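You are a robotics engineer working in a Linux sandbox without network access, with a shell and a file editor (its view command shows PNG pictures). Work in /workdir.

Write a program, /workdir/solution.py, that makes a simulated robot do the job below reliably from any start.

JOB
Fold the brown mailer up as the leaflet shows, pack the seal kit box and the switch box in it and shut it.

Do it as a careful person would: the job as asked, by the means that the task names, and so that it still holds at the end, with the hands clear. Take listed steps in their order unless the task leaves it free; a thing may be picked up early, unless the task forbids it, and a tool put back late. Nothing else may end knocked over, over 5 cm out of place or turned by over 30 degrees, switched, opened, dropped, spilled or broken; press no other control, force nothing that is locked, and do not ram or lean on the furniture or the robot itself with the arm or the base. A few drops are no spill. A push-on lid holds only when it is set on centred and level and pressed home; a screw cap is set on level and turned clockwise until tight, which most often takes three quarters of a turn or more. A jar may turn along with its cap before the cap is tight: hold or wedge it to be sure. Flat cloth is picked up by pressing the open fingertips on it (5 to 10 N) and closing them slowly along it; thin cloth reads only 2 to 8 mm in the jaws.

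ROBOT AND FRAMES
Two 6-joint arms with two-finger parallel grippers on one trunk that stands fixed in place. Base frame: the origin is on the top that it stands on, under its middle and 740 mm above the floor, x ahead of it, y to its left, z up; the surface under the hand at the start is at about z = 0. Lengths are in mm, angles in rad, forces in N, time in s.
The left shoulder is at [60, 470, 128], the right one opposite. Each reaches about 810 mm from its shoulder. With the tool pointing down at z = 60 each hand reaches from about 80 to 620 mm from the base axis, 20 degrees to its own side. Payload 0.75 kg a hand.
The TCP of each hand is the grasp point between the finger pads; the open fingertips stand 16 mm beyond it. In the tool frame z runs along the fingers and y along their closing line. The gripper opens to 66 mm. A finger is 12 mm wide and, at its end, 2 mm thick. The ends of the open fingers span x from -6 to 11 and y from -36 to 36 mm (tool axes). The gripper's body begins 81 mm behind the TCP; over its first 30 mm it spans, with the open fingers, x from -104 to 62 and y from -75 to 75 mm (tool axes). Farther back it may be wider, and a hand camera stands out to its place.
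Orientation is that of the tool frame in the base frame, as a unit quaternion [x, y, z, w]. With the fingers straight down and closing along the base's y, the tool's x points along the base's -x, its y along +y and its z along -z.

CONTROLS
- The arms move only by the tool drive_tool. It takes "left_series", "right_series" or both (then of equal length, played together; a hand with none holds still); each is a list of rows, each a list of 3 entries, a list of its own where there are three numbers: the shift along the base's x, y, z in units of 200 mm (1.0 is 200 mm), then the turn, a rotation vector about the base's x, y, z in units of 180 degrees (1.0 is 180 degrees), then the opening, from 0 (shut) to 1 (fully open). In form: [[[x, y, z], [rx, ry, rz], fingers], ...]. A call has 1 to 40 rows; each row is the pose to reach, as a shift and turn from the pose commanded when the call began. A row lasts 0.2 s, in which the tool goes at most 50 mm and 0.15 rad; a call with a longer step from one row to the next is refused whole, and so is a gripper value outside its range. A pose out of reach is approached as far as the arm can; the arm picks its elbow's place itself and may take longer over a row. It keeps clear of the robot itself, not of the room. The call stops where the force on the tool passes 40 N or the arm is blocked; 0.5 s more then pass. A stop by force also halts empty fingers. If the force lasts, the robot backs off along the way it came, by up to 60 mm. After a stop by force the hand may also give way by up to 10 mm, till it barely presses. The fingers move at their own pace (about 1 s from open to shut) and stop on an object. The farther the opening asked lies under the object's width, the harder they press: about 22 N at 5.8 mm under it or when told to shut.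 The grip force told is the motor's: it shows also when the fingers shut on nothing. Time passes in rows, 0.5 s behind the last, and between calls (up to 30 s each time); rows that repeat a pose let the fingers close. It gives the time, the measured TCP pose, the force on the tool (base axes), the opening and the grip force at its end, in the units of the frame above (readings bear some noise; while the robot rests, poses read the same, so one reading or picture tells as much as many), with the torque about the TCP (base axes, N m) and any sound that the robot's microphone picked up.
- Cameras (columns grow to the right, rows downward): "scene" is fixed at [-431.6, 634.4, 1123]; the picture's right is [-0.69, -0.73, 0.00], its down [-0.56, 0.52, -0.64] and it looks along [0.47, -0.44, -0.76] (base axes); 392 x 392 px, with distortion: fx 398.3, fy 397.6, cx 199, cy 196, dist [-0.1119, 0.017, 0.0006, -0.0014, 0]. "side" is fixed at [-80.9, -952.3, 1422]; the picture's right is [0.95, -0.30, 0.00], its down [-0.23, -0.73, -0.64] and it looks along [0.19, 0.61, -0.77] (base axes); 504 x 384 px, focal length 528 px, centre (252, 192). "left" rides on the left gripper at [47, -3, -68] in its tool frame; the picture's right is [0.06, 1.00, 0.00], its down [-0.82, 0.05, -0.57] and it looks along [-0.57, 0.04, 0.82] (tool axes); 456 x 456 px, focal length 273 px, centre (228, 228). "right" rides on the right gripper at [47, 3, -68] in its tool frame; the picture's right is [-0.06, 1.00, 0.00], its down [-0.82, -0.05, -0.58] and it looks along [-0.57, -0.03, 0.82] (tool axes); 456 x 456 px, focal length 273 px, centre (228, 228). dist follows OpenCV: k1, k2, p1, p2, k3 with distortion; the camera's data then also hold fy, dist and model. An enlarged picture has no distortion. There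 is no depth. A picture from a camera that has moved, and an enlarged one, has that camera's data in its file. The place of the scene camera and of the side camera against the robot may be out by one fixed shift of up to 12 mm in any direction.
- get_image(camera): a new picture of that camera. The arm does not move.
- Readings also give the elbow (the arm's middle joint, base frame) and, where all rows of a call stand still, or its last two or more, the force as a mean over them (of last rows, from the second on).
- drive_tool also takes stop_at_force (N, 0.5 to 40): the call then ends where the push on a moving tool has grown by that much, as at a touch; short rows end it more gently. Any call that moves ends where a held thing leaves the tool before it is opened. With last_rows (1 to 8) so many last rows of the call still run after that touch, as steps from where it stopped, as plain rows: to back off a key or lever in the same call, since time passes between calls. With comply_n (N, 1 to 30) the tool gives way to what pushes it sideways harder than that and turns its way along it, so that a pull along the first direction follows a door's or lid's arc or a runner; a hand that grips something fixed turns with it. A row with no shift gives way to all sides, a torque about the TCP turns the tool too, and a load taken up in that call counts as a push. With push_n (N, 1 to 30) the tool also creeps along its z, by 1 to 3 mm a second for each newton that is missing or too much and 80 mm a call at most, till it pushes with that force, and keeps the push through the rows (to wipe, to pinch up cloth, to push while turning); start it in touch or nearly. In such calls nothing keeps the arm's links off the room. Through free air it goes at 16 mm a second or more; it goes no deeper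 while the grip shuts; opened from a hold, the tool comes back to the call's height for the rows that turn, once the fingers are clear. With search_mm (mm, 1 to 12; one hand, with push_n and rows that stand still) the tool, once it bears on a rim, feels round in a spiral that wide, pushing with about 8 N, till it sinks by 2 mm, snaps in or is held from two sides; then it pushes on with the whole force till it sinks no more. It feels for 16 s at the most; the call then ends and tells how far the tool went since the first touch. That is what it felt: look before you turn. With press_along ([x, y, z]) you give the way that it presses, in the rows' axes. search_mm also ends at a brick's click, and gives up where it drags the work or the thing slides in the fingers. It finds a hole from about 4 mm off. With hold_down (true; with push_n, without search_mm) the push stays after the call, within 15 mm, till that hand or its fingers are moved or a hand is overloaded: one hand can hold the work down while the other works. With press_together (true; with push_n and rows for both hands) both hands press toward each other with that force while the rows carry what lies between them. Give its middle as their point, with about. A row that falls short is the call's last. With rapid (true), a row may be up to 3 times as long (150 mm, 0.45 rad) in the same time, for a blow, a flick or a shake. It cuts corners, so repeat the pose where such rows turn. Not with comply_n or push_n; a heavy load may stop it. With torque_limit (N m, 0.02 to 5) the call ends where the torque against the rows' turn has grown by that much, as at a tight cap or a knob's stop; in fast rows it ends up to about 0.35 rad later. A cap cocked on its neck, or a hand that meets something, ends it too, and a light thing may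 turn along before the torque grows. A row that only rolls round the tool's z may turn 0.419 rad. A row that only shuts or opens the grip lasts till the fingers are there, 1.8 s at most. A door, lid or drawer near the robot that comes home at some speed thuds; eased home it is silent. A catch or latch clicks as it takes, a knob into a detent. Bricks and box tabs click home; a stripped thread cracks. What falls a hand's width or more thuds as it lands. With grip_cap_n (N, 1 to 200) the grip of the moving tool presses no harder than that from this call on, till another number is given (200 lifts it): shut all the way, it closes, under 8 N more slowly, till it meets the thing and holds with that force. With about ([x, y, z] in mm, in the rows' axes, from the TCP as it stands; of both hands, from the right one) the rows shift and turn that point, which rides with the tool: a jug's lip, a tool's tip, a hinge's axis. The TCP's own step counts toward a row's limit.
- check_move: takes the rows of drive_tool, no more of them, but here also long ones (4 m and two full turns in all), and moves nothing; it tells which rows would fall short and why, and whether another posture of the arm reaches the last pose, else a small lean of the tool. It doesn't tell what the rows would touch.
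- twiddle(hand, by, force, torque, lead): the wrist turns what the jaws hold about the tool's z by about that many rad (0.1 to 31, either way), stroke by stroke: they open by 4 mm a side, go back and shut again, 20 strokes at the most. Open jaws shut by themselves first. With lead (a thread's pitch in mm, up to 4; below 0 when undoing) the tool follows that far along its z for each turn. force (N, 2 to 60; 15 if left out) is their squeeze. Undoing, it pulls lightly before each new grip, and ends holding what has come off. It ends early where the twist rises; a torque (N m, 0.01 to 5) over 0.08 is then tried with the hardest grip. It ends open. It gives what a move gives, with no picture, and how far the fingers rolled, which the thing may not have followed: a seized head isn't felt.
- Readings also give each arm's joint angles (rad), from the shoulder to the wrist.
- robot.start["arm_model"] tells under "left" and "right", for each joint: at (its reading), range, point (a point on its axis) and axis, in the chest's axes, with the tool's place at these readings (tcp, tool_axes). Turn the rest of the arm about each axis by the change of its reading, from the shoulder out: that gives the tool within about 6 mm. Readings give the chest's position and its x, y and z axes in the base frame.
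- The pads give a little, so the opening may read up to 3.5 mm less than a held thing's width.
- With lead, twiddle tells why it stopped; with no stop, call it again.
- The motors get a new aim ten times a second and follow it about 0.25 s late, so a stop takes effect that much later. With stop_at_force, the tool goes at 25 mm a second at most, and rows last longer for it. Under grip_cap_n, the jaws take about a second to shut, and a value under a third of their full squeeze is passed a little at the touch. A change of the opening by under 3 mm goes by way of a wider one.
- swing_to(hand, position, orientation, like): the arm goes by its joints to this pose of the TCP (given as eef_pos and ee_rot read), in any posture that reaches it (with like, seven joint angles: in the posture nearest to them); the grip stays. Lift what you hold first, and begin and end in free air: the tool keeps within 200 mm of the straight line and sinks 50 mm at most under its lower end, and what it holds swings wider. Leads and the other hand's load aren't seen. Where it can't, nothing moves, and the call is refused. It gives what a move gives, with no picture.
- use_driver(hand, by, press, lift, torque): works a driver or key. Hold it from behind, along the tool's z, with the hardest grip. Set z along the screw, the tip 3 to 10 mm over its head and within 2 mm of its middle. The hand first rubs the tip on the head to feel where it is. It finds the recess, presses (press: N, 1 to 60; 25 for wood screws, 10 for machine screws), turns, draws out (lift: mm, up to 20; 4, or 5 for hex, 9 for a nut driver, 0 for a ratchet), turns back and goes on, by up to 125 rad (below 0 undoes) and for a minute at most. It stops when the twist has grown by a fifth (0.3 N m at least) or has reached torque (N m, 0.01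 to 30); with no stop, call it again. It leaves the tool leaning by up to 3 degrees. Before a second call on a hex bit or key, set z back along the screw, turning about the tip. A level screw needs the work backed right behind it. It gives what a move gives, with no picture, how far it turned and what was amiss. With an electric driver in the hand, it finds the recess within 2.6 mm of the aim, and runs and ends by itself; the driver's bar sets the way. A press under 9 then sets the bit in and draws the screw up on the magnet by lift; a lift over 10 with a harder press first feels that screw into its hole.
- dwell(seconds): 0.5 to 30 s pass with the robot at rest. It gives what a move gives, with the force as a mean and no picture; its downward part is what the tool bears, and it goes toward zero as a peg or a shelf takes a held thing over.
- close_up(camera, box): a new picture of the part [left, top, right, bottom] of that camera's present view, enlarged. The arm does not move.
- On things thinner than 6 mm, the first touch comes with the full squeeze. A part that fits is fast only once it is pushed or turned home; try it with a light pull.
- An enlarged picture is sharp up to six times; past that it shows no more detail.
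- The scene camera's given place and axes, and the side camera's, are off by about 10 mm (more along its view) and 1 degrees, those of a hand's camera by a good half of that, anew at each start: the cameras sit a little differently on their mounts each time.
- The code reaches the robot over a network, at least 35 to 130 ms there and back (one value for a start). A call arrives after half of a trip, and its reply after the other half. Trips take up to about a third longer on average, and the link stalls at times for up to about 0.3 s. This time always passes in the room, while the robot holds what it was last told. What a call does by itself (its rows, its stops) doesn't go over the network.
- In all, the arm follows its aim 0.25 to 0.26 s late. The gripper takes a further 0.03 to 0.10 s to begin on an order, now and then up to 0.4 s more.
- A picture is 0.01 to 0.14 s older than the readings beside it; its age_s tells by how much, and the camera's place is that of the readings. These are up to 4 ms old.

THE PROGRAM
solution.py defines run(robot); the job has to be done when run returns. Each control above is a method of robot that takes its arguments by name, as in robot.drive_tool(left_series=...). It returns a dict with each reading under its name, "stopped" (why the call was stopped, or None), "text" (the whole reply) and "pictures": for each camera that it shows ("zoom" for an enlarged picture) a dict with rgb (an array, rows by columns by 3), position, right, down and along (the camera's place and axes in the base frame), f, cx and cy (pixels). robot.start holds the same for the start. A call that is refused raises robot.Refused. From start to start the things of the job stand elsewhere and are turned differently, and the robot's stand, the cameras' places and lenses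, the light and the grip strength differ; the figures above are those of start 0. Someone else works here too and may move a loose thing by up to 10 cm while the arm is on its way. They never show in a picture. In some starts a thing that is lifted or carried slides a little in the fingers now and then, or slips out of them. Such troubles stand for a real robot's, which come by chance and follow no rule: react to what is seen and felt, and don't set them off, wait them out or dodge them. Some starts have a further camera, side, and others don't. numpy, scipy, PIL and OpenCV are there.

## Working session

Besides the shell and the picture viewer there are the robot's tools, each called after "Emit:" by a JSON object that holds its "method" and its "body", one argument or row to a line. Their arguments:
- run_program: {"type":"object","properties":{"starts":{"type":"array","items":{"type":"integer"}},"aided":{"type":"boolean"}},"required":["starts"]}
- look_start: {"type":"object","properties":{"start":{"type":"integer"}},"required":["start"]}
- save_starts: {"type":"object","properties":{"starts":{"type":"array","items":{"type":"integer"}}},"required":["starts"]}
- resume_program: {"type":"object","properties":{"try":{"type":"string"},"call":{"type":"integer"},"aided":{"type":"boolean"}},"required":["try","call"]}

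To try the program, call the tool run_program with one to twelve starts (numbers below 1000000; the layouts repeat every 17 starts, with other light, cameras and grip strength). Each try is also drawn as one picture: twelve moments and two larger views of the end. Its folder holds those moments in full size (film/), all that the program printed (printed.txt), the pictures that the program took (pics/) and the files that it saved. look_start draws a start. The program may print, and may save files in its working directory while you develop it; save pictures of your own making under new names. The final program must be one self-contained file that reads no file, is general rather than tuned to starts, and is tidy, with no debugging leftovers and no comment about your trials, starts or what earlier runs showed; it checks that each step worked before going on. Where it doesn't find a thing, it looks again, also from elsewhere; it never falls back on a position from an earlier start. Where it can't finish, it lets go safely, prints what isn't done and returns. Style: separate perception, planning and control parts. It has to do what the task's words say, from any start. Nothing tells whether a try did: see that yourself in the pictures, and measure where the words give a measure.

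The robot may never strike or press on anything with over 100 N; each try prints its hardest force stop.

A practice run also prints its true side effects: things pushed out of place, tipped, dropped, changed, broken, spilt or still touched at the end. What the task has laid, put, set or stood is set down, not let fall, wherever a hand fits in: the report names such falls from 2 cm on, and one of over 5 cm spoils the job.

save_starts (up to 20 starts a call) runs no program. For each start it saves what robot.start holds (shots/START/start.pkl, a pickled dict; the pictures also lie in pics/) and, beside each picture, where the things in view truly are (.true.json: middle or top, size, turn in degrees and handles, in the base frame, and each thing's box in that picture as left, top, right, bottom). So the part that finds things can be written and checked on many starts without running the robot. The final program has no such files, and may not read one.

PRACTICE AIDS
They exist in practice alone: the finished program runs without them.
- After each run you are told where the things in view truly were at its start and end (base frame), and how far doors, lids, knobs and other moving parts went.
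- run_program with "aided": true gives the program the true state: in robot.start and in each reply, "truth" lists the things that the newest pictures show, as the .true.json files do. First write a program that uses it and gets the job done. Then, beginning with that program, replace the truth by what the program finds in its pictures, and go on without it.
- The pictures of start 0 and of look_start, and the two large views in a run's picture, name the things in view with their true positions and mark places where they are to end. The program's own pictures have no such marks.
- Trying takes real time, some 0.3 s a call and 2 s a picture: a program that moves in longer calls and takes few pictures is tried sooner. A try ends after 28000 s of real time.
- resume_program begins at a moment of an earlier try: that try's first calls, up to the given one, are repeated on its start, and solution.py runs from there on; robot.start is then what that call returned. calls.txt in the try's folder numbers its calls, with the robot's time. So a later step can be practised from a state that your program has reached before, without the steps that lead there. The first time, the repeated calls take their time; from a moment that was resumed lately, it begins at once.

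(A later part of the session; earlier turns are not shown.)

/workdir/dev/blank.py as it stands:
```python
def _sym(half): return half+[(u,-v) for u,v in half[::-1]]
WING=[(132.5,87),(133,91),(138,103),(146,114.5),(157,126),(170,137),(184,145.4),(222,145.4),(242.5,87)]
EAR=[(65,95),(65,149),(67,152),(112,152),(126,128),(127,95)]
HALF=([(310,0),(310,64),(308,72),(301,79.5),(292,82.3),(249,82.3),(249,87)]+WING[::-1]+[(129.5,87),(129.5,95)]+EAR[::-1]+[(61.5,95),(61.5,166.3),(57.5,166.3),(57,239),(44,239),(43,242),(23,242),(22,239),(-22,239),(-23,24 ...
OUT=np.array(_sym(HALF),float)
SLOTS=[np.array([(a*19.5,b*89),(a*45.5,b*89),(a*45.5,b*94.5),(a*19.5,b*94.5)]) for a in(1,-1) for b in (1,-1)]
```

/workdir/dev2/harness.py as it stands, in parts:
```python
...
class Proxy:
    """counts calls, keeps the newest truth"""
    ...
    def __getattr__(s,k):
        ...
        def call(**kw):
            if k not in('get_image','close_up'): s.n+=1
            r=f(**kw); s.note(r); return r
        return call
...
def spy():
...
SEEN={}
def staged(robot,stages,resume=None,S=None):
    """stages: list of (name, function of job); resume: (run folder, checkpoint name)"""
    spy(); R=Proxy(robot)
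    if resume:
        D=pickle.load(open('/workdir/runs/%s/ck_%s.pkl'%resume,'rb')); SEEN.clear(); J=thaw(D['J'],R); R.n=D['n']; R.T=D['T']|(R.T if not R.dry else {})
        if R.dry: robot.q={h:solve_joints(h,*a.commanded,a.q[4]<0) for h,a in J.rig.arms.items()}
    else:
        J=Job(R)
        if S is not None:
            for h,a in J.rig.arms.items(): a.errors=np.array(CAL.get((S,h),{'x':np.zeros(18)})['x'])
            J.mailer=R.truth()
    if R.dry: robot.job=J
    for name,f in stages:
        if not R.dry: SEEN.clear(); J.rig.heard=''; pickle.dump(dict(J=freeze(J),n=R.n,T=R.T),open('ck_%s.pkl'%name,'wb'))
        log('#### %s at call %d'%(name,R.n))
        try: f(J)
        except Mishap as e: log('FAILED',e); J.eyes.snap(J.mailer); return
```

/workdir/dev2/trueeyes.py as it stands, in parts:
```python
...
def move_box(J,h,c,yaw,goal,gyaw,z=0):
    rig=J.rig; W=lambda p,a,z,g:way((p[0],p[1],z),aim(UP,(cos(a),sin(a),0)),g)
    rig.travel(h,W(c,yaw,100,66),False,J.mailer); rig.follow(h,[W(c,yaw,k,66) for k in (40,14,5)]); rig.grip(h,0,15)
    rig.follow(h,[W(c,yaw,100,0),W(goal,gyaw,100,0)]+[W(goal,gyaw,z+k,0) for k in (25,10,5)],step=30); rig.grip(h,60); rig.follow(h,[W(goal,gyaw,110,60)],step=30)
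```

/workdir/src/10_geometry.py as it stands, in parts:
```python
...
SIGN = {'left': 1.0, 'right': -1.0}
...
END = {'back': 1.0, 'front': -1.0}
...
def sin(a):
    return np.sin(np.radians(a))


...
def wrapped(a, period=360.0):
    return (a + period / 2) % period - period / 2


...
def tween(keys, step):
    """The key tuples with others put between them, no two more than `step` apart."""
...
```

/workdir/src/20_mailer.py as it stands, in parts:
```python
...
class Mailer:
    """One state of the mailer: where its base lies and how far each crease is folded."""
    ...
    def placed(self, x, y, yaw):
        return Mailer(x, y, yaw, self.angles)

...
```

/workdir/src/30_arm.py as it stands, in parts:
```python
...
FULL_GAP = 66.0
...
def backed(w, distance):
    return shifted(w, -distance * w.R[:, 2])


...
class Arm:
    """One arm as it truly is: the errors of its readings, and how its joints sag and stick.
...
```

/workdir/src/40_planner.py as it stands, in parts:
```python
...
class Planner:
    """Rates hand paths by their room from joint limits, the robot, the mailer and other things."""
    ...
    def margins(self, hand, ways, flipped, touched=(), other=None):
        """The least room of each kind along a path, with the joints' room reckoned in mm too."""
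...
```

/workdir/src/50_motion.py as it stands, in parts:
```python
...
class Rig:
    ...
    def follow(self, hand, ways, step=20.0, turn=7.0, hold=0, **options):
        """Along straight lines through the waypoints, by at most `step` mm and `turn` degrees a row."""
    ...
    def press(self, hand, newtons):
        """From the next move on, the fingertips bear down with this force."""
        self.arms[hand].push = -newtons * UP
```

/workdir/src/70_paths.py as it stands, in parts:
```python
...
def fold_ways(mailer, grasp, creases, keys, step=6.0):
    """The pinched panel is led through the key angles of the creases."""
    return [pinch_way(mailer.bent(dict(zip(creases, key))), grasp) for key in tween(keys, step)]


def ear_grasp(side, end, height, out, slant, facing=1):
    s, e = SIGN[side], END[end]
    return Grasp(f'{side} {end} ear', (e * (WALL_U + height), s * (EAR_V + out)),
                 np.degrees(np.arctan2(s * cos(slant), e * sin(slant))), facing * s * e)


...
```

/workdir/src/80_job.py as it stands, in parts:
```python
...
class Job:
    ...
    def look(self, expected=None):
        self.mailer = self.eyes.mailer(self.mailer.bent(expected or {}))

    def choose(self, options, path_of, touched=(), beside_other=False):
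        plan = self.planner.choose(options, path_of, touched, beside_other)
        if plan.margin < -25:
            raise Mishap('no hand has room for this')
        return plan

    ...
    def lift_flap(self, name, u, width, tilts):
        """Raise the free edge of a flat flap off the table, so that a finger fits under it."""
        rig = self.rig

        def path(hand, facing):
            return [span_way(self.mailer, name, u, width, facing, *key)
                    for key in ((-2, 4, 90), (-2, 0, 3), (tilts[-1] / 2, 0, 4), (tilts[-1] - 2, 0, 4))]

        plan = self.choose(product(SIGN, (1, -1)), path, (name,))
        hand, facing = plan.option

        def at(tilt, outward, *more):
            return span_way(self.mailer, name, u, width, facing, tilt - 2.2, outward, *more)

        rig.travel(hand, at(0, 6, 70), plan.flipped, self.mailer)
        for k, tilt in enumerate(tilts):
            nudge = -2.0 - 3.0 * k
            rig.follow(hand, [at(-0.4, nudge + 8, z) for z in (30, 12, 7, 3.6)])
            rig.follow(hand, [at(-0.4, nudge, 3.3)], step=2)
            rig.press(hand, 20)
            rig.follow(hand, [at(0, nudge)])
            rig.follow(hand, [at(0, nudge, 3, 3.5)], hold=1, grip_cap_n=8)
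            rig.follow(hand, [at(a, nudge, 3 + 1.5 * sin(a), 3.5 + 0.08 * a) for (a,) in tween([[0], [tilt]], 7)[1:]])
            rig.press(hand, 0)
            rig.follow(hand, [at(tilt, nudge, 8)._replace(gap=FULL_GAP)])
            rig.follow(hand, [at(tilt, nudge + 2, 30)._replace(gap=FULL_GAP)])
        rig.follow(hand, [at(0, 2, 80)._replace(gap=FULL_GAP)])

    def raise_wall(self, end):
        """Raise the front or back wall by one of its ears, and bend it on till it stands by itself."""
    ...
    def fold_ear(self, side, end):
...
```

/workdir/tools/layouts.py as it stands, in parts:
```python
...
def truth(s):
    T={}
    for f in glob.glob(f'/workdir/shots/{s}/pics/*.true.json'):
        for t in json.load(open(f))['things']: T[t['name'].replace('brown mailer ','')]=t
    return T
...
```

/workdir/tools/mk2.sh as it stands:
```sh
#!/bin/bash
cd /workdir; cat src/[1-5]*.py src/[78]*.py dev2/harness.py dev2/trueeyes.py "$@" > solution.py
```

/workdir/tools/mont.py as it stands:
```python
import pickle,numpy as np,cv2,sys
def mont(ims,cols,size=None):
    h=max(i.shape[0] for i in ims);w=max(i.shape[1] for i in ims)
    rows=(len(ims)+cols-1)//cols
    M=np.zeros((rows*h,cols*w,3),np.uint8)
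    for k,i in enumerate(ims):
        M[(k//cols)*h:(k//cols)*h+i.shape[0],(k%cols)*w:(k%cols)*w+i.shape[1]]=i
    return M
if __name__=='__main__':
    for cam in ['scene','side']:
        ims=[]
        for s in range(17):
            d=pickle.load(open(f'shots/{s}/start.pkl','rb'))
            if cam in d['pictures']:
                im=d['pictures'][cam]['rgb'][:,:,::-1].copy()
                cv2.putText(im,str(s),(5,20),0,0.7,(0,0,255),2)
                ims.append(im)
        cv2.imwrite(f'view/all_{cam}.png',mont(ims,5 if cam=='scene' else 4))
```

```bash
cd /workdir; ls dev runs; grep -n "def span" -A32 dev/exp.py; cat runs/024_start4/log.txt | head -60
```

```text
dev:
base.py
blank.py
cal.py
ctl.py
e1.py
e10.py
e11.py
e12.py
e13.py
e2.py
e3.py
e4.py
e5.py
e6.py
e7.py
e8.py
e9.py
exp.py
kin.py
model.py

runs:
002_start4
003_start4
004_start4
005_start11
005_start4
005_start8
006_start11
006_start4
007_start4
008_start11
009_start11
010_start11
010_start4
011_start11
012_start11
013_start8
014_start8
015_start8
016_start8
017_start8
018_start4
019_start4
020_start4
021_start4
022_start15
023_start4
024_start4
32:    def span(s,h,hinge,n,r,xs,tilts=(28,45),swing=True):
33-        B=s.B; A=B.A[h]; n=np.array([*n,0.]); hinge=np.array([*hinge,0.]); Z=np.array([0,0,1.])
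34-        x=np.array([*xs,0.]); sy=np.sign(np.cross(-Z,x)@n)
35-        def RR(t): return s.M@aim(Z*np.cos(rad(t))-n*np.sin(rad(t)),x)
36-        G=min(66,r+5); F=np.array([2.5,-sy*(G/2+.5),16]); P=lambda d,z: s.W(hinge+n*(r+d-G-1)+Z*z)
37-        if swing: B.swing(h,P(4,90),RR(-2.6),pt=F)
38-        for amax in tilts:
39-            B.drive({h:[(P(4,30),RR(-2.6),G/66),(P(4,12),),(P(4,7),),(P(4,3.6),)]},pt=F); s.st('hover',h,F)
40-            B.go(h,P(0,3.3),pt=F,step=2); s.st('in',h,F)
41-            A.load=np.array([0,0,-20.]); B.go(h,P(0,3),RR(-2.2),pt=F); s.st('load',h,F)
42-            B.go(h,None,None,(G-3)/66,pt=F,hold=1,grip_cap_n=8); s.st('grip',h,F)
43-            way=[(P(0,3+1.5*np.sin(rad(a))),RR(a-2.2),(G-3-a*.08)/66) for a in np.linspace(0,amax,int(amax/7)+1)[1:]]
44-            B.drive({h:way},pt=F,astep=.14); s.st('amax',h,F)
45-            A.load=np.zeros(3); B.go(h,P(0,8),None,1.0,pt=F); s.st('open',h,F)
46-            B.drive({h:[(P(2,30),)]},pt=F); s.st('up',h,F); s.locate()
47-        B.go(h,P(2,90),RR(0),pt=F)
48-    def hold(s,h,p,d,x,swing=True,load=16):
49-        B=s.B; R=s.M@aim(d,x); p=np.array([*p,3.])
50-        if swing: B.swing(h,s.W(p+[0,0,110]),R)
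51-        B.drive({h:[(s.W(p+[0,0,110]),R,0),(s.W(p+[0,0,15]),),(s.W(p+[0,0,6]),),(s.W(p+[0,0,1]),)]})
52-        B.A[h].load=np.array([0,0,-load]); B.go(h); s.st('hold',h)
53-def arc(r,a,v): return np.array([61.5+r*np.cos(rad(a))+2*np.sin(rad(a)),v,1.5+r*np.sin(rad(a))-2*np.cos(rad(a))])
54-import os,copy
55-class Counted:
56-    def __init__(s,robot,n=0): s.robot=robot; s.n=n; s.start=robot.start; s.Refused=robot.Refused
57-    def __getattr__(s,k):
58-        if k in('box','angles'): return getattr(s.robot,k)
59-        f=getattr(s.robot,k)
60-        def call(**kw): s.n+=1; return f(**kw)
61-        return call
62-def staged(robot,S,stages,resume=None):
63-    dry=robot.start.get('dry'); R=robot if dry else Counted(robot); names=[f.__name__ for f in stages]; k0=0
64-    if resume:
#### back at call 14
  plan ('left', 40, 1) flip -0 {'shoulder': 2, 'left wing': 6, 'table': 12} 0.1s
  plan ('left', -1)  28 {} 0.0s
15 24s sw l e2/0 F[ 3 -2 0] g65.7/0 M(162,155,4) 
16 26s dr l e1/1 F[1 0 2] g62.0/0 M(162,155,4) 
17 27s dr l e0/0 F[-2 3 1] g62.0/0 M(162,153,4) 
18 28s dr l e1/0 F[ 1 -2 16] g62.2/1 M(162,152,4) 
19 29s dr l e1/0 F[ 3 -4 14] g61.2/8 M(162,153,4) 
20 31s dr l e2/1 F[-2 8 10] g58.0/5 M(162,152,4) lbe=29
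21 32s dr l e1/1 F[ 0 0 -4] g66.0/0 M(162,149,4) lbe=8
22 33s dr l e1/0 F[-1 -1 -2] g66.0/0 M(162,149,4) 
23 35s dr l e1/0 F[ 1 -1 2] g63.0/0 M(162,149,4) 
24 38s dr l e1/0 F[-3 3 1] g62.4/0 M(162,149,4) 
25 38s dr l e1/0 F[ 4 -3 17] g62.8/1 M(162,149,4) 
26 40s dr l e1/0 F[ 3 -4 12] g61.6/8 M(162,150,4) 
27 42s dr l e5/1 F[0 5 7] g53.4/0 M(162,147,4) lbe=12
28 43s dr l e2/0 F[ 0 0 -3] g65.4/0 M(162,146,4) 
29 44s dr l e1/0 F[ 0 0 -3] g65.4/0 M(162,146,4) 
30 46s dr l e1/0 F[ 3 -3 2] g65.4/0 M(162,146,4) 
31 48s sw l e1/0 F[-2 4 -4] g65.4/0 M(162,146,4) 
32 50s dr r e142/34 F[-2 -2 3] g65.9/0 M(162,146,4) 
33 52s sw r e1/0 F[ 0 -1 -4] g66.0/0 M(162,146,4) 
  look M(162,146,4) lbe=12
  plan ('left', 40, 1) flip 0 {'shoulder': 3, 'left wing': 6, 'table': 12} 0.1s
34 55s sw l e1/0 F[0 0 2] g65.4/0 M(162,146,4) 
35 58s sw l e0/0 F[1 0 1] g65.4/0 M(162,146,4) 
36 60s dr l e0/0 F[ 2 -1 1] g65.4/0 M(160,139,4) lbe=9
37 62s dr l e2/0 F[-2 2 1] g0.2/22 M(164,127,2) lbe=14
FAILED the card is not between the fingers
```

```bash
cd /workdir; cat runs/023_start4/log.txt | head -70; cat tools/dry2.py tools/show.py; cat dev/cal.py | cut -c1-400
```

```text
#### park at call 0
1 2s sw l e1/0 F[ 3 -4 3] g65.7/0 M(162,155,4) 
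2 3s sw r e1/0 F[2 3 2] g66.0/0 M(162,155,4) 
  look M(162,155,4) 
3 7s sw r e1/0 F[1 1 1] g66.0/0 M(162,155,4) 
4 8s dr r e1/0 F[0 1 2] g66.0/0 M(162,155,4) 
5 11s dr r e2/0 F[ 1 1 12] g44.6/13 M(162,155,4) 
6 16s dr r e1/0 F[0 0 0] g44.5/14 M(162,155,4) 
7 17s dr r e2/0 F[-1 1 0] g60.6/0 M(162,155,4) 
8 19s dr r e1/0 F[ 0 0 -3] g60.6/0 M(162,155,4) 
9 20s sw r e1/0 F[-5 -4 -1] g60.6/0 M(162,155,4) 
10 22s dr r e0/0 F[2 1 2] g65.8/0 M(162,155,4) 
11 24s dr r e1/0 F[-2 -1 4] g48.8/13 M(162,155,4) 
12 28s dr r e1/0 F[1 0 1] g48.8/14 M(162,155,4) 
13 30s dr r e3/0 F[-2 0 1] g59.7/0 M(162,155,4) 
14 31s dr r e3/1 F[-1 -1 -2] g59.7/0 M(162,155,4) 
#### back at call 14
  plan ('left', 40, 1) flip -0 {'shoulder': 2, 'left wing': 6, 'table': 12} 0.1s
  plan ('left', -1)  28 {} 0.0s
15 33s sw l e1/0 F[ 2 -3 0] g65.7/0 M(162,155,4) 
16 35s dr l e1/0 F[2 0 2] g61.8/0 M(162,155,4) 
17 36s dr l e1/0 F[-2 4 0] g61.9/0 M(162,153,4) 
18 37s dr l e1/0 F[ 4 -2 10] g62.4/1 M(162,153,4) 
19 38s dr l e1/0 F[ 2 -5 14] g61.3/4 M(162,154,4) 
20 40s dr l e2/1 F[-2 7 10] g58.6/5 M(162,154,4) lbe=30
21 41s dr l e1/0 F[ 0 0 -3] g65.8/0 M(162,153,4) lbe=8
22 42s dr l e1/0 F[ 0 0 -4] g65.8/0 M(162,153,4) 
23 44s dr l e1/0 F[ 0 -2 2] g62.7/0 M(162,153,4) 
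24 46s dr l e1/0 F[-3 3 2] g62.7/0 M(162,153,4) 
25 47s dr l e2/0 F[ 1 -2 16] g63.7/2 M(162,153,4) 
26 48s dr l e2/0 F[ 2 -4 14] g60.1/4 M(161,154,4) 
27 51s dr l e5/1 F[-2 6 9] g53.8/0 M(161,154,4) lbe=10
28 52s dr l e1/0 F[ 0 1 -3] g66.0/0 M(161,153,4) 
29 53s dr l e1/0 F[ 0 0 -2] g66.0/0 M(161,153,4) 
30 55s dr l e0/0 F[ 3 -3 0] g62.9/0 M(161,153,4) 
31 57s dr l e1/0 F[-1 1 -1] g66.0/0 M(161,153,4) 
32 59s sw l e1/0 F[-3 4 -4] g66.0/0 M(161,153,4) 
33 61s dr r e12/1 F[-1 0 0] g66.1/0 M(161,153,4) 
34 62s sw r e2/0 F[ 0 -1 -2] g66.1/0 M(161,153,4) 
  look M(161,153,4) lbe=10
  plan ('left', 40, 1) flip 0 {'shoulder': 2, 'left wing': 6, 'table': 12} 0.1s
35 66s sw l e1/0 F[ 0 -1 1] g66.0/0 M(161,153,4) 
36 68s sw l e0/0 F[2 0 2] g66.0/0 M(161,153,4) 
37 70s dr l e1/0 F[1 0 2] g66.0/0 M(158,142,5) lbe=3
38 72s dr l e1/0 F[1 1 2] g0.0/21 M(157,138,5) lbe=7
FAILED the card is not between the fingers
# offline kinematic dry run: python tools/dry2.py START [call numbers to draw]
import sys; exec(open('/workdir/tools/layouts.py').read().split("if __name__")[0]); _truth=truth; _mont=mont
exec(open('/workdir/solution.py').read())
S=int(sys.argv[1]); os.makedirs('/tmp/dry',exist_ok=True); os.chdir('/tmp/dry'); open('log.txt','w').close()
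class Fake:
    class Refused(Exception): pass
    def __init__(s):
        s.start=pickle.load(open(f'/workdir/shots/{S}/start.pkl','rb')); s.start['truth']=[dict(t) for t in _truth(S).values()]; s.start['dry']=True
        s.q={h:np.array(s.start[h+'_joint angles'])[[0,1,3,4,5,6]] for h in SIGN}; s.gap={h:66. for h in SIGN}; s.t=0; s.frames={}
    def reply(s):
        r=dict(s.start); r.update(stopped=None,text='',time=s.t); r['truth']=[]
        for h in SIGN: q=s.q[h]; r[h+'_joint angles']=[q[0],q[1],0,*q[2:]]; r[h+'_finger_gap']=max(s.gap[h],2.2)
        J=getattr(s,'job',None)
        if J: s.frames[J.rig.robot.n]=({h:(*a.pose(a.q),a.gap,linkage(h,a.q)[2]) for h,a in J.rig.arms.items()},LAST[0] or J.mailer)
        return r
    def solve(s,h,P,R,ref):
        c=[q for q in (solve_joints(h,P,R,f) for f in (0,1)) if q is not None]
        if not c: log('  UNREACHABLE',h,P); return ref
        q=min(c,key=lambda q:np.abs(q-ref).sum())
        if min((q-JOINT_LOW).min(),(JOINT_HIGH-q).min())<0: log('  LIMIT',h,q)
        return q
    def swing_to(s,hand,position,orientation,like): s.t+=2; s.q[hand]=s.solve(hand,np.array(position),Rotation.from_quat(orientation).as_matrix(),np.array(like)[[0,1,3,4,5,6]]); return s.reply()
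    def drive_tool(s,**kw):
        for h in SIGN:
            if h+'_series' not in kw: continue
            P,R=linkage(h,s.q[h])[:2]; s.t+=.6+.2*len(kw[h+'_series'])
            for d,r,g in kw[h+'_series']:
                q=s.solve(h,P+200*np.array(d),rotation(np.pi*np.array(r))@R,s.q[h])
                if np.abs(q-s.q[h]).max()>.6: log('  JUMP',h,s.q[h],q)
                s.q[h]=q; s.gap[h]=66*g
        return s.reply()
    def dwell(s,seconds): s.t+=seconds; return s.reply()
LAST=[None]; _f=Rig.follow
def _follow(s,hand,ways,*a,**k): LAST[0]=ways[-1].mailer or LAST[0]; _f(s,hand,ways,*a,**k)
Rig.follow=_follow
def draw(fr,tag):
    H,m=fr; c=m.at(0,0,0); ims=[]
    for ax in ([[0,-1,0],[-1,0,0]],[[1,0,0],[0,0,-1]],[[0,-1,0],[0,0,-1]]):
        ax=np.array(ax,float); im=np.full((260 if ax[1,2] else 330,420,3),255,np.uint8); o=np.array([210,245 if ax[1,2] else 170])
        px=lambda P:np.round(((np.array(P)-c)@m.axes)@ax.T*.7+o).astype(np.int32)
        for n,t in PANELS.items(): cv2.polylines(im,[px([m.point(n,*p) for p in t.outline])],True,(0,110,200),1,cv2.LINE_AA)
        for h,(P,R,gap,pts) in H.items():
            col=(200,0,0) if h=='left' else (0,140,0)
            for V in HAND_PARTS+[finger_corners(gap,1),finger_corners(gap,-1)]: cv2.polylines(im,[cv2.convexHull(px(P+V@R.T))],True,col,1,cv2.LINE_AA)
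            cv2.polylines(im,[px([pts[0],pts[2],pts[3]])],False,col,2)
        ims.append(im)
    im=np.vstack(ims); cv2.putText(im,tag,(5,20),0,.6,(0,0,0),2); return im
R_=Fake()
try: run(R_)
finally: print(''.join(l for l in open('log.txt') if l[0] in ' #F' or 'MISHAP' in l)[:6000],'time',R_.t)
if len(sys.argv)>2: cv2.imwrite('/workdir/view/a.png',_mont([draw(R_.frames[int(i)],i) for i in sys.argv[2].split(',')],4))
import sys,glob,cv2,os; sys.path.insert(0,'/workdir/tools')
from mont import mont
# usage: show.py run cols scale [pattern|indices]
run=sorted(glob.glob(f'/workdir/runs/{int(sys.argv[1]):03d}_*'))[0]
cols=int(sys.argv[2]); sc=float(sys.argv[3])
fs=sorted(f for f in glob.glob(run+'/pics/*.png') if not os.path.basename(f).startswith('000'))
if len(sys.argv)>4:
    a=sys.argv[4]
    if a[0].isalpha(): fs=[f for f in fs if any(x in os.path.basename(f) for x in a.split(','))]
    else: fs=eval('fs['+a+']')
if len(sys.argv)>5: fs=eval('fs['+sys.argv[5]+']')
ims=[]
for f in fs:
    im=cv2.resize(cv2.imread(f),None,fx=sc,fy=sc,interpolation=cv2.INTER_AREA)
    cv2.putText(im,os.path.basename(f)[:-4],(3,14),0,0.45,(0,0,255),1); ims.append(im)
print(len(ims)); cv2.imwrite('/workdir/view/a.png',mont(ims,cols))
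CAL={(4, 'left'):{'x': [-0.00459, 0.00227, 0.00079, 0.01938, 0.0123, -0.015, -0.00559, 0.00249, 0.00031, -6.27225, 2.61101, 9.71247, -0.00154, -0.0029, 0.00013, 2.92148, 0.79819, -0.80556]},
(4, 'right'):{'x': [-0.02345, -0.00605, -0.00494, 0.07458, -0.04591, 0.01665, 0.00988, 0.00836, 0.00029, -3.69387, 2.68784, 4.43581, 0.00312, 0.00681, -0.00052, -11.3445, -3.78186, -0.62621]},
(8, 'left'):{'x': [0.00761, -0.00337, -0.00417, -0.02402, 0.00674, -0.00304, 0.00679, 0.0077, 0.00046, -11.71087, -2.98596, 6.72531, 0.00129, 0.00472, -0.00021, 0.0121, -1.99075, -1.24423]},
(8, 'right'):{'x': [-0.0101, 0.00184, 0.00307, 0.03365, -0.01837, -0.08356, 0.00259, 0.00177, -0.00149, 6.93721, -1.61062, -2.02059, 0.00121, -0.0024, -0.00027, -1.93693, -1.35898, 0.1882]},
(11, 'left'):{'x': [0.01668, 0.0004, 0.00169, -0.04997, -0.03899, -0.01572, 0.01357, 0.00199, 0.00066, -1.64069, -0.45572, -0.87027, 0.00146, 0.00075, -0.00041, -6.56074, -2.34564, -0.04272]},
(11, 'right'):{'x': [0.00658, 0.00202, 0.0018, -0.01775, 0.02286, -0.01839, 0.00218, 0.00251, -0.00064, -1.56755, -0.47196, -4.39398, -0.00565, -0.00492, 0.00018, 5.94088, 0.40914, 0.28411]}}
```

```bash
cd /workdir; ls runs/019_start4 runs/019_start4/pics | head -40; grep -n -E "hover|in |load|grip|amax|open|up " runs/019_start4/log.txt | head -40 | cut -c1-220; cat dev/ctl.py | head -90
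```

```text
runs/019_start4:
calls.txt
ck_s_back.pkl
ck_s_back_.pkl
ck_s_earspan.pkl
ck_s_end.pkl
film
film.png
log.txt
pics
printed.txt
solution.py

runs/019_start4/pics:
118_zoom.json
118_zoom.png
119_zoom.json
119_zoom.png
123_zoom.json
123_zoom.png
124_zoom.json
124_zoom.png
132_zoom.json
132_zoom.png
133_zoom.json
133_zoom.png
2:186 hover [90.4 93.6  2.8] [ 1. -1.  3.] gap 61.9 0.1 M[180, 153, 2] -87 t0 fw=85 lfe=-1
3:188 in [90.2 89.2  2.7] [-2.  3.  0.] gap 61.7 0.7 M[180, 150, 2] -87 t0 fw=85 lfe=-1
4:188 load [90.2 89.2  2.3] [ 1. -2. 16.] gap 62.4 1.7 M[180, 150, 2] -87 t0 fw=85 lfe=-1
5:190 grip [89.6 89.2  2.2] [ 2. -4. 11.] gap 61.1 5.0 M[180, 151, 2] -87 t0 fw=85 lfe=-1
6:191 amax [89.3 88.6  2.2] [-2.  8. 13.] gap 59.4 4.8 M[179, 151, 2] -87 t0 fw=85 lbe=30 lfe=-1
7:192 open [89.5 88.5  9.5] [ 0. -1. -2.] gap 65.9 0.1 M[179, 149, 2] -87 t0 fw=85 lbe=8.7 lfe=-1
8:193 up [89.7 90.8 30. ] [-1.  1. -3.] gap 65.9 0.1 M[179, 149, 2] -87 t0 fw=85 lbe=8.7 lfe=-1
9:196 hover [89.9 94.3  3. ] [1. 1. 2.] gap 62.7 0.0 M[179, 149, 2] -87 t0 fw=85 lbe=8.7 lfe=-1
10:198 in [90.2 88.9  3.8] [-2.  4.  1.] gap 62.7 0.0 M[179, 149, 2] -87 t0 fw=85 lbe=8.7 lfe=-1
11:198 load [89.4 89.5  2.2] [ 3. -2. 10.] gap 62.9 1.3 M[179, 149, 2] -87 t0 fw=85 lbe=8.7 lfe=-1
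12:199 grip [88.5 89.5  2.1] [ 1. -1. 11.] gap 61.5 7.8 M[179, 150, 2] -87 t0 fw=85 lbe=8.8 lfe=-1
13:201 amax [89.1 87.3  0.9] [-2.  8. 10.] gap 54.7 2.3 M[179, 145, 2] -87 t0 fw=85 lbe=53 lfe=-1
14:202 open [90.  88.9  8. ] [-0.  0. -2.] gap 66.0 0.1 M[179, 144, 2] -87 t0 fw=85 lbe=23 lfe=-1 llw=0.3
15:203 up [89.8 91.1 29.8] [ 0.  0. -3.] gap 66.0 0.1 M[179, 144, 2] -87 t0 fw=85 lbe=23 lfe=-1 llw=0.3
COMP=1/np.array([130,490,600,42,100,20])
def log(*a):
    with open('log.txt','a') as f: print(*a,file=f)
def gtorque(h,q):
    P,R,pts,ax=fk_all(h,q); S,E,W=pts[0],pts[2],pts[3]
    ms=[(0.79,(S+E)/2+(E-S)*0.2,1),(0.32,E+(W-E)*.35,2),(0.41,E+(W-E)*.84,3),(0.115,W+R[:,2]*47,4),(0.42,W+R@[-34,0,95],5),(0.18,W+R@[0,0,145],5)]
    tau=np.zeros(6)
    for m,c,k in ms:
        for j in range(k+1): tau[j]+=ax[j]@np.cross((c-pts[j])/1000,[0,0,-9.81*m])
    return tau
SAG=np.radians([0,.21,.118,.4,.35,0]); FR0=np.radians([.2,.6,.3,.2,.28,.28]); FR1=np.radians([0,.082,.08,0,0,0])
TIP=np.array([2.5,0,16.])
class Arm:
    def __init__(s,h,x):
        s.h=h; s.x=np.array(x); s.S=np.array([60,-470*SIDE[h],0]); s.sg=np.zeros(6); s.g=1.0; s.bias=np.zeros(6); s.load=np.zeros(3)
    def true(s,q):
        P,R=fk(s.h,q+s.x[:6]); Rb=rm(s.x[12:15]); return s.S+Rb@(P-s.S)+s.x[15:18],Rb@R
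    def joints(s,P,R,flip=None):
        Rb=rm(s.x[12:15]); Q=[ik(s.h,Rb.T@(P-s.x[15:18]-s.S)+s.S,Rb.T@R,f) for f in (False,True)]
        if Q[0] is None: raise ValueError('out of reach %s %s'%(s.h,P))
        q=Q[flip] if flip is not None else min(Q,key=lambda q:np.abs(q-s.x[:6]-s.qd).sum())
        return q-s.x[:6]
    def ff(s,q):
        G=gtorque(s.h,q); return q-SAG*G+s.sg*(FR0+FR1*np.abs(G))+s.bias
    def step(s,q):
        P,R,pts,ax=fk_all(s.h,q+s.x[:6]); P=P+R@TIP
        b=np.array([a@np.cross((P-p)/1000,s.load) for p,a in zip(pts,ax)])*COMP
        d=q+b-s.qd-s.bias; s.bias=b; s.sg=np.clip(s.sg+d/np.radians(.08),-1,1); s.qd=q; return fk(s.h,s.ff(q))
class Rig:
    def __init__(s,robot,cal):
        s.hist=[]; s.r=robot; s.last=robot.start; s.A={h:Arm(h,cal[h]) for h in SIDE}
        for h,a in s.A.items(): a.qd=s.q(h); a.cmd=fk(h,a.ff(a.qd)); a.des=a.true(a.qd)
    def q(s,h): return q6(s.last[h+'_joint angles'])
    def pose(s,h): return s.A[h].true(s.q(h))
    def tip(s,h,pt=TIP): P,R=s.pose(h); return P+R@pt
    def force(s,h): return np.array(s.last[h+'_wrist_force'])
    def swing(s,h,p,R,pt=TIP,flip=0):
        a=s.A[h]; P=np.array(p,float)-R@pt; q=a.joints(P,R,flip); a.qd=s.q(h); c=a.step(q); qc=a.ff(q)
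        s.last=s.r.swing_to(hand=h,position=c[0].tolist(),orientation=Rot.from_matrix(c[1]).as_quat().tolist(),like=[qc[0],qc[1],0,*qc[2:]])
        a.cmd=c; a.des=(P,R)
    def drive(s,paths,step=20,astep=0.1,hold=0,pt=TIP,**kw):
        n=max(len(v) for v in paths.values()); pts={h:(pt[h] if isinstance(pt,dict) else pt) for h in paths}
        cur={h:(s.A[h].des[0]+s.A[h].des[1]@pts[h],s.A[h].des[1],s.A[h].g) for h in paths}
        rows={h:[] for h in paths}
        for i in range(n):
            tg={}
            for h,v in paths.items():
                w=v[min(i,len(v)-1)]
                tg[h]=(cur[h][0] if w[0] is None else np.array(w[0],float),cur[h][1] if len(w)<2 or w[1] is None else w[1],cur[h][2] if len(w)<3 or w[2] is None else w[2])
            k=max(1,*[int(np.ceil(max(np.linalg.norm(tg[h][0]-cur[h][0])/step,np.linalg.norm(rv(tg[h][1]@cur[h][1].T))/astep)-1e-6)) for h in paths])
            for h in paths:
                d=rv(tg[h][1]@cur[h][1].T)
                for j in range(1,k+1):
                    R=rm(d*j/k)@cur[h][1]; rows[h].append((cur[h][0]+(tg[h][0]-cur[h][0])*j/k-R@pts[h],R,tg[h][2]))
            cur=tg
        for h in paths: rows[h]+=[rows[h][-1]]*hold
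        N=len(next(iter(rows.values()))); cm={h:[] for h in paths}; prev={h:s.A[h].cmd for h in paths}
        for i in range(N):
            c={h:s.A[h].step(s.A[h].joints(*rows[h][i][:2])) for h in paths}
            k=max(int(max(np.linalg.norm(c[h][0]-prev[h][0])/48,np.linalg.norm(rv(c[h][1]@prev[h][1].T))/.145))+1 for h in paths)
            for h in paths:
                d=rv(c[h][1]@prev[h][1].T)
                cm[h]+=[(prev[h][0]+(c[h][0]-prev[h][0])*j/k,rm(d*j/k)@prev[h][1],rows[h][i]) for j in range(1,k+1)]
            prev=c
        N=len(next(iter(cm.values())))
        for b in range(0,N,40):
            args={}
            for h in paths:
                a=s.A[h]; p0,R0=a.cmd; part=cm[h][b:b+40]
                args[h+'_series']=[[((p-p0)/200).tolist(),(rv(R@R0.T)/np.pi).tolist(),float(w[2])] for p,R,w in part]
                a.cmd=part[-1][:2]; a.des=part[-1][2][:2]; a.g=part[-1][2][2]
            s.last=s.r.drive_tool(**args,**kw)
            if s.last['stopped']:
                log('STOPPED',s.last['stopped'][:110])
                for h in paths: a=s.A[h]; a.qd=s.q(h); a.sg[:]=0; a.bias[:]=0; a.cmd=fk(h,a.qd); a.des=a.true(a.qd)
                return False
        ex=[l for l in s.last['text'].split('\n') if not l.startswith(('left_','right_','chest','time','stops so')) and 'joints allow' not in l]
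        if ex: log('  NOTE',ex)
        s.hist.append(dict(cmd={h:a.cmd for h,a in s.A.items()},last={k:x for k,x in s.last.items() if k not in('pictures','text','truth')}))
        return True
    def go(s,h,p=None,R=None,g=None,**kw): return s.drive({h:[(p,R,g)]},**kw)
    def pic(s,cam,box=None):
        if box is not None:
            H,W={'scene':(392,392),'side':(384,504)}.get(cam,(456,456))
            box=[np.clip(box[0],0,W-10),np.clip(box[1],0,H-10),np.clip(box[2],10,W),np.clip(box[3],10,H)]
        r=s.r.get_image(camera=cam) if box is None else s.r.close_up(camera=cam,box=[int(round(x)) for x in box])
        s.lastpic=r
        return r['pictures']['zoom' if box is not None else cam]
    def zoom(s,cam,P,half):
        p=s.fixed[cam]; x,y=proj(p,P); w=p['f']*half/np.linalg.norm(p['position']-P)
```

```bash
cd /workdir; cat tools/layouts.py | head -30; python - <<'E'
exec(open('/workdir/tools/layouts.py').read().split("if __name__")[0])
for S in range(17):
    T=truth(S); 
    print(S,*['%s(%d,%d,%d)'%(k[:7],*t['centre'][:2],t['yaw']) for k,t in T.items() if 'mailer ' not in k and 'centre' in t and 'yaw' in t])
print(list(T)); print(T['switch box'] if 'switch box' in T else '')
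E
cat runs/023_start4/calls.txt | head -22 | cut -c1-120
```

```text
exec(open('/workdir/tools/lib.py').read()); exec(open('/workdir/dev/blank.py').read())
def truth(s):
    T={}
    for f in glob.glob(f'/workdir/shots/{s}/pics/*.true.json'):
        for t in json.load(open(f))['things']: T[t['name'].replace('brown mailer ','')]=t
    return T
def rect(t,sz=None):
    a,b=(sz or t['size'][:2]); R=rotz(np.radians(t['yaw']))[:2,:2]
    return np.array([[a,b],[a,-b],[-a,-b],[-a,b]])/2@R.T+t['centre'][:2]
if __name__=='__main__':
  ims=[]
  for s in range(17):
    T=truth(s); im=np.full((260,370,3),255,np.uint8); k=.25
    px=lambda P:np.round(np.c_[185-k*np.array(P)[:,1],215-k*np.array(P)[:,0]]).astype(np.int32)
    c,M=true_pose(T); cv2.fillPoly(im,[px(OUT@M[:2,:2].T+c[:2])],(120,180,220))
    for n,t in T.items():
        if 'size' in t and 'centre' in t and n!='brown mailer': cv2.polylines(im,[px(rect(t))],True,(0,0,200) if 'box' in n else (0,0,0))
    for p,r in (((0,0),50),((60,470),70),((60,-470),70)): cv2.circle(im,tuple(px([p])[0]),int(r*k),(90,90,90),1)
    for x in (200,400): cv2.line(im,*map(tuple,px([(x,700),(x,-700)])),(220,220,220))
    cv2.putText(im,str(s),(5,20),0,.6,(0,0,0),2); ims.append(im)
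    L=T.get('mailer leaflet'); print(s,c[:2].round(),round(np.degrees(np.arctan2(M[1,0],M[0,0]))),L and (L['centre'][:2],L['yaw']),[(T[n]['centre'][:2],T[n]['yaw']) for n in('seal kit box','switch box') if n in T])
  cv2.imwrite('view/a.png',mont(ims,4))
0 brown m(143,189,-117) seal ki(547,-54,-113) switch (108,-165,169)
1 brown m(82,182,-101) seal ki(326,-86,-62) switch (188,-144,117)
2 brown m(82,188,-79) seal ki(211,-99,115) switch (132,-270,-127)
3 brown m(125,156,-105) seal ki(416,-326,2) switch (240,-191,-142)
4 brown m(162,155,-86) seal ki(463,-213,146) switch (209,-170,-57)
5 brown m(125,182,-101) seal ki(406,-217,-101) switch (340,-40,-179)
6 brown m(112,167,-105) seal ki(366,-305,7) switch (299,-63,157)
7 brown m(141,142,-107) seal ki(421,5,-151) switch (334,-280,-82)
8 brown m(133,65,-83) seal ki(520,-277,65) switch (172,-226,140)
9 brown m(132,111,-94) seal ki(592,-302,-86) switch (360,-72,12)
10 brown m(98,174,-61) seal ki(350,-30,21) switch (353,-274,-153)
11 brown m(149,117,-73) seal ki(509,-143,15) switch (363,-149,144)
12 brown m(117,144,-84) seal ki(609,-262,22) switch (283,-120,-173)
13 brown m(150,200,-125) seal ki(365,-125,-134) switch (147,-182,30)
14 brown m(252,-17,58) seal ki(119,280,3) switch (182,430,98)
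15 brown m(174,175,-104) seal ki(343,-131,17) switch (274,-260,27)
16 brown m(84,179,-124) seal ki(416,-77,-118) switch (265,-206,-25)
['brown mailer', 'seal kit box', 'inside', 'switch box', 'tuck flap', 'right lid wing', 'lid', 'left lid wing', 'back wall', 'right back ear', 'left back ear', 'left inner wall', 'left wall top', 'mailer leaflet', 'left outer wall', 'right outer wall']
{'name': 'switch box', 'centre': [265.0, -206.0, 11.0], 'size': [85.0, 45.0, 21.0], 'yaw': -25.0, 'tilt': 0, 'foot_top_z': [0.0, 21.0]}
1 1.6 s swing_to
2 3.4 s swing_to
3 3.5 s close_up
4 3.7 s close_up
5 3.8 s get_image
6 4.0 s get_image
7 6.7 s swing_to
8 8.5 s drive_tool
9 11.0 s drive_tool
10 15.5 s drive_tool
11 17.1 s drive_tool
12 18.6 s drive_tool
13 20.1 s swing_to
14 22.0 s drive_tool
15 24.2 s drive_tool
16 27.9 s drive_tool
17 29.5 s drive_tool
18 31.2 s drive_tool
19 33.3 s swing_to
20 35.0 s drive_tool
21 36.4 s drive_tool
22 37.2 s drive_tool
```

```bash
cd /workdir; python - <<'E'
import re
s=open('dev2/harness.py').read()
s=s.replace("            if k not in('get_image','close_up'): s.n+=1\n","            s.n+=1\n")
s=s.replace("def staged(robot,stages,resume=None,S=None):","def which():\n    return int(os.environ['DRY']) if 'DRY' in os.environ else int(os.getcwd().split('start')[-1])\ndef staged(robot,stages,resume=None,cal=True):")
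s=s.replace("spy(); R=Proxy(robot)","spy(); R=Proxy(robot); S=which()")
s=s.replace("'/workdir/runs/%s/ck_%s.pkl'%resume","'/workdir/runs/%03d_start%d/ck_%s.pkl'%(resume[0],S,resume[1])")
s=s.replace("if S is not None:","if cal:")
open('dev2/harness.py','w').write(s)
s=open('tools/dry2.py').read()
s=s.replace("S=int(sys.argv[1]);","S=int(sys.argv[1]); os.environ['DRY']=str(S);")
open('tools/dry2.py','w').write(s)
s=open('dev2/trueeyes.py').read()
s+='''def park(J):
    J.look(); T=J.rig.robot.T; h='right'
    for n,goal in(('switch box',(400,-390)),('seal kit box',(490,-300))):
        t=T[n]; yaw=180+wrapped(t['yaw']-180-10,180)+10
        if np.hypot(t['centre'][0]-goal[0],t['centre'][1]-goal[1])>60: move_box(J,h,t['centre'],yaw,goal,180)
'''
open('dev2/trueeyes.py','w').write(s)
s=open('src/80_job.py').read()
old=s[s.index("        for k, tilt in enumerate(tilts):"):s.index("        rig.follow(hand, [at(0, 2, 80)")]
new='''        for tilt in tilts:
            rig.follow(hand, [at(-0.4, 6, z) for z in (30, 12, 7, 3.6)])
            rig.follow(hand, [at(-0.4, -2, 3.3)], step=2)
            rig.press(hand, 20)
            rig.follow(hand, [at(0, -2)])
            rig.follow(hand, [at(0, -2, 3, 5)], hold=2, grip_cap_n=CAP)
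            for (a,) in tween([[0], [tilt]], 7)[1:]: rig.follow(hand, [at(a, -2, 3 + 1.5 * sin(a), 5 + RATE * a)])
            rig.press(hand, 0)
            rig.follow(hand, [at(tilt, -2, 8)._replace(gap=FULL_GAP)])
            rig.follow(hand, [at(tilt, 0, 30)._replace(gap=FULL_GAP)])
'''
s=s.replace(old,new)
open('src/80_job.py','w').write(s)
E
cat > dev2/x1.py <<'E'
def run(robot):
    global CAP,RATE; CAP,RATE={4:(4,.2),8:(3,.2),11:(6,.25)}[which()]
    staged(robot,[('park',park),('back',lambda J:J.raise_wall('back')),('front',lambda J:J.raise_wall('front')),
   ('e1',lambda J:J.fold_ear('left','back')),('e2',lambda J:J.fold_ear('right','back')),('e3',lambda J:J.fold_ear('left','front')),('e4',lambda J:J.fold_ear('right','front')),('end',lambda J:0)])
E
tools/mk2.sh dev2/x1.py; for s in 4 8 11; do python tools/dry2.py $s | cut -c1-150; done
```

```text
#### park at call 0
#### back at call 14
  plan ('left', 40, 1) flip 0 {'shoulder': 2, 'left wing': 6, 'table': 12} 0.2s
  plan ('left', -1)  28 {} 0.0s
  plan ('left', 40, 1) flip 0 {'shoulder': 2, 'left wing': 6, 'table': 12} 0.1s
#### front at call 58
  plan ('left', 40, 1) flip -5 {'left wing': -2, 'wrist': 2, 'joints': 3, 'shoulder': 11, 'table': 12} 0.1s
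  plan ('left', -1)  25 {} 0.0s
  plan ('left', 40, 1) flip -5 {'left wing': -2, 'wrist': 2, 'joints': 3, 'shoulder': 11, 'table': 12} 0.1s
#### e1 at call 100
  plan ('left', Grasp(panel='left back ear', point=(105.5, 133.0), slant=(50.00000000000001), facing=1.0))  2 {'wrist': 5, 'tuck': 9, 'lid': 11, 'left
#### e2 at call 112
  plan ('right', Grasp(panel='right back ear', point=(105.5, -133.0), slant=(-50.00000000000001), facing=-1.0))  4 {'tuck': 9, 'lid': 11, 'wrist': 11,
#### e3 at call 124
  plan ('left', Grasp(panel='left front ear', point=(-95.5, 138.0), slant=(165.00000000000003), facing=-1.0))  11 {'front': 13} 0.2s
#### e4 at call 135
  plan ('right', Grasp(panel='right front ear', point=(-95.5, -138.0), slant=(-165.00000000000003), facing=1.0))  11 {'front': 13} 0.2s
#### end at call 146
 time 375.3999999999999
#### park at call 0
#### back at call 8
  plan ('left', 40, 1) flip -2 {'shoulder': 0, 'left wing': 6, 'table': 12, 'joints': 14} 0.2s
  plan ('left', 1)  32 {} 0.0s
  plan ('left', 40, 1) flip -2 {'shoulder': 0, 'left wing': 6, 'table': 12, 'joints': 14} 0.2s
#### front at call 52
  plan ('right', 40, 1) flip -5 {'right wing': -2, 'wrist': 0, 'joints': 11, 'shoulder': 11, 'table': 12} 0.2s
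  plan ('right', -1)  24 {} 0.0s
  plan ('right', 36, 1) flip -4 {'right wing': 0, 'wrist': 5, 'joints': 5, 'shoulder': 8, 'table': 9} 0.2s
#### e1 at call 92
  plan ('left', Grasp(panel='left back ear', point=(105.5, 133.0), slant=(50.00000000000001), facing=1.0))  2 {'wrist': 6, 'tuck': 9, 'lid': 11, 'left
#### e2 at call 104
  plan ('right', Grasp(panel='right back ear', point=(105.5, -133.0), slant=(-50.00000000000001), facing=-1.0))  3 {'wrist': 8, 'tuck': 9, 'lid': 11, 
#### e3 at call 116
  plan ('left', Grasp(panel='left front ear', point=(-95.5, 138.0), slant=(165.00000000000003), facing=-1.0))  11 {'front': 13} 0.2s
#### e4 at call 127
  plan ('right', Grasp(panel='right front ear', point=(-95.5, -138.0), slant=(-165.00000000000003), facing=1.0))  11 {'front': 13} 0.3s
#### end at call 138
 time 358.5999999999999
#### park at call 0
#### back at call 14
  plan ('left', 40, 1) flip -34 {'shoulder': -34, 'left wing': 6, 'table': 12} 0.1s
FAILED no hand has room for this
 time 28.200000000000003
```

```bash
cd /workdir; cat > tools/t10.py <<'E'
exec(open('/workdir/tools/layouts.py').read().split("if __name__")[0]); _truth=truth
exec(''.join(open(f).read() for f in sorted(glob.glob('/workdir/src/[1-47]*.py'))))
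arms={h:Arm(h) for h in SIGN}; PL=Planner(arms); WORK=(285,0,0)
for S in range(17):
    t=_truth(S)['brown mailer']; m=Mailer(*t['centre'][:2],t['yaw']+90); out=[]
    for end in END:
      for side in SIGN:
        def path(hand,slant,facing,h,o):
            g,c=ear_grasp(side,end,h,o,slant,facing),(end,f'{side} {end} ear')
            first=fold_ways(m,g,c,[(0,48),(20,40),(55,18)],20)
            return [backed(first[0],70)]+first+fold_ways(m.placed(*WORK),g,c,[(55,18),(90,0),(146,-15)] if FULL else [(55,18),(90,0)],20)
        FULL=1
        T=[f'{s} {end} ear' for s in SIGN]+['left wing','right wing']
        p=PL.choose(product([side],(10,20,32,40,50),(1,-1),(34,),(38,)),path,T); W=PL.margins(p.hand,path(*p.option),p.flipped,T)
        out.append('%s%s %4.0f s%d f%2d %s %-9s'%(side[0],end[0],p.margin,p.option[1],p.option[2],'F' if p.flipped else '-',min(W,key=W.get)[:9]))
    print('%2d'%S,' | '.join(out))
E
python tools/t10.py
```

```text
 0 lb    3 s40 f-1 - left wing | rb -100 s10 f 1 - reach     | lf  -92 s10 f-1 - shoulder  | rf -100 s10 f 1 - reach    
 1 lb   -1 s40 f 1 F shoulder  | rb -100 s10 f 1 - reach     | lf -100 s10 f 1 - reach     | rf -100 s10 f 1 - reach    
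 2 lb  -61 s50 f 1 F shoulder  | rb -100 s10 f 1 - reach     | lf  -15 s50 f 1 F shoulder  | rf -100 s10 f 1 - reach    
 3 lb    5 s32 f 1 F table     | rb -100 s10 f 1 - reach     | lf -100 s10 f 1 - reach     | rf -100 s10 f 1 - reach    
 4 lb    1 s40 f 1 F shoulder  | rb -100 s10 f 1 - reach     | lf  -68 s50 f 1 F shoulder  | rf -100 s10 f 1 - reach    
 5 lb    3 s32 f 1 F table     | rb -100 s10 f 1 - reach     | lf -100 s10 f 1 - reach     | rf -100 s10 f 1 - reach    
 6 lb    4 s32 f 1 F table     | rb -100 s10 f 1 - reach     | lf -100 s10 f 1 - reach     | rf -100 s10 f 1 - reach    
 7 lb    5 s32 f 1 F table     | rb -100 s10 f 1 - reach     | lf -100 s10 f 1 - reach     | rf -100 s10 f 1 - reach    
 8 lb   -2 s40 f 1 F shoulder  | rb  -11 s20 f 1 F joints    | lf  -10 s40 f 1 F shoulder  | rf   -4 s40 f 1 F joints   
 9 lb    4 s40 f 1 F left wing | rb -100 s10 f 1 - reach     | lf  -45 s50 f 1 F shoulder  | rf -100 s10 f 1 - reach    
10 lb -100 s10 f 1 - reach     | rb -100 s10 f 1 - reach     | lf  -12 s50 f 1 F wrist     | rf  -17 s10 f 1 F table    
11 lb  -11 s50 f 1 F shoulder  | rb -100 s10 f 1 - reach     | lf  -12 s50 f 1 F wrist     | rf   -9 s40 f 1 F joints   
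12 lb   -9 s50 f 1 F table     | rb -100 s10 f 1 - reach     | lf  -25 s50 f 1 F shoulder  | rf -100 s10 f 1 - reach    
13 lb    2 s40 f-1 - left wing | rb  -48 s10 f 1 F mast      | lf  -61 s10 f-1 - table     | rf -100 s10 f 1 - reach    
14 lb -100 s10 f 1 - reach     | rb -100 s10 f 1 - reach     | lf -100 s10 f 1 - reach     | rf -100 s10 f 1 - reach    
15 lb    4 s32 f 1 F table     | rb -100 s10 f 1 - reach     | lf  -98 s10 f-1 - shoulder  | rf -100 s10 f 1 - reach    
16 lb    3 s32 f 1 F table     | rb  -58 s10 f 1 F mast      | lf -100 s10 f 1 - reach     | rf -100 s10 f 1 - reach    
```

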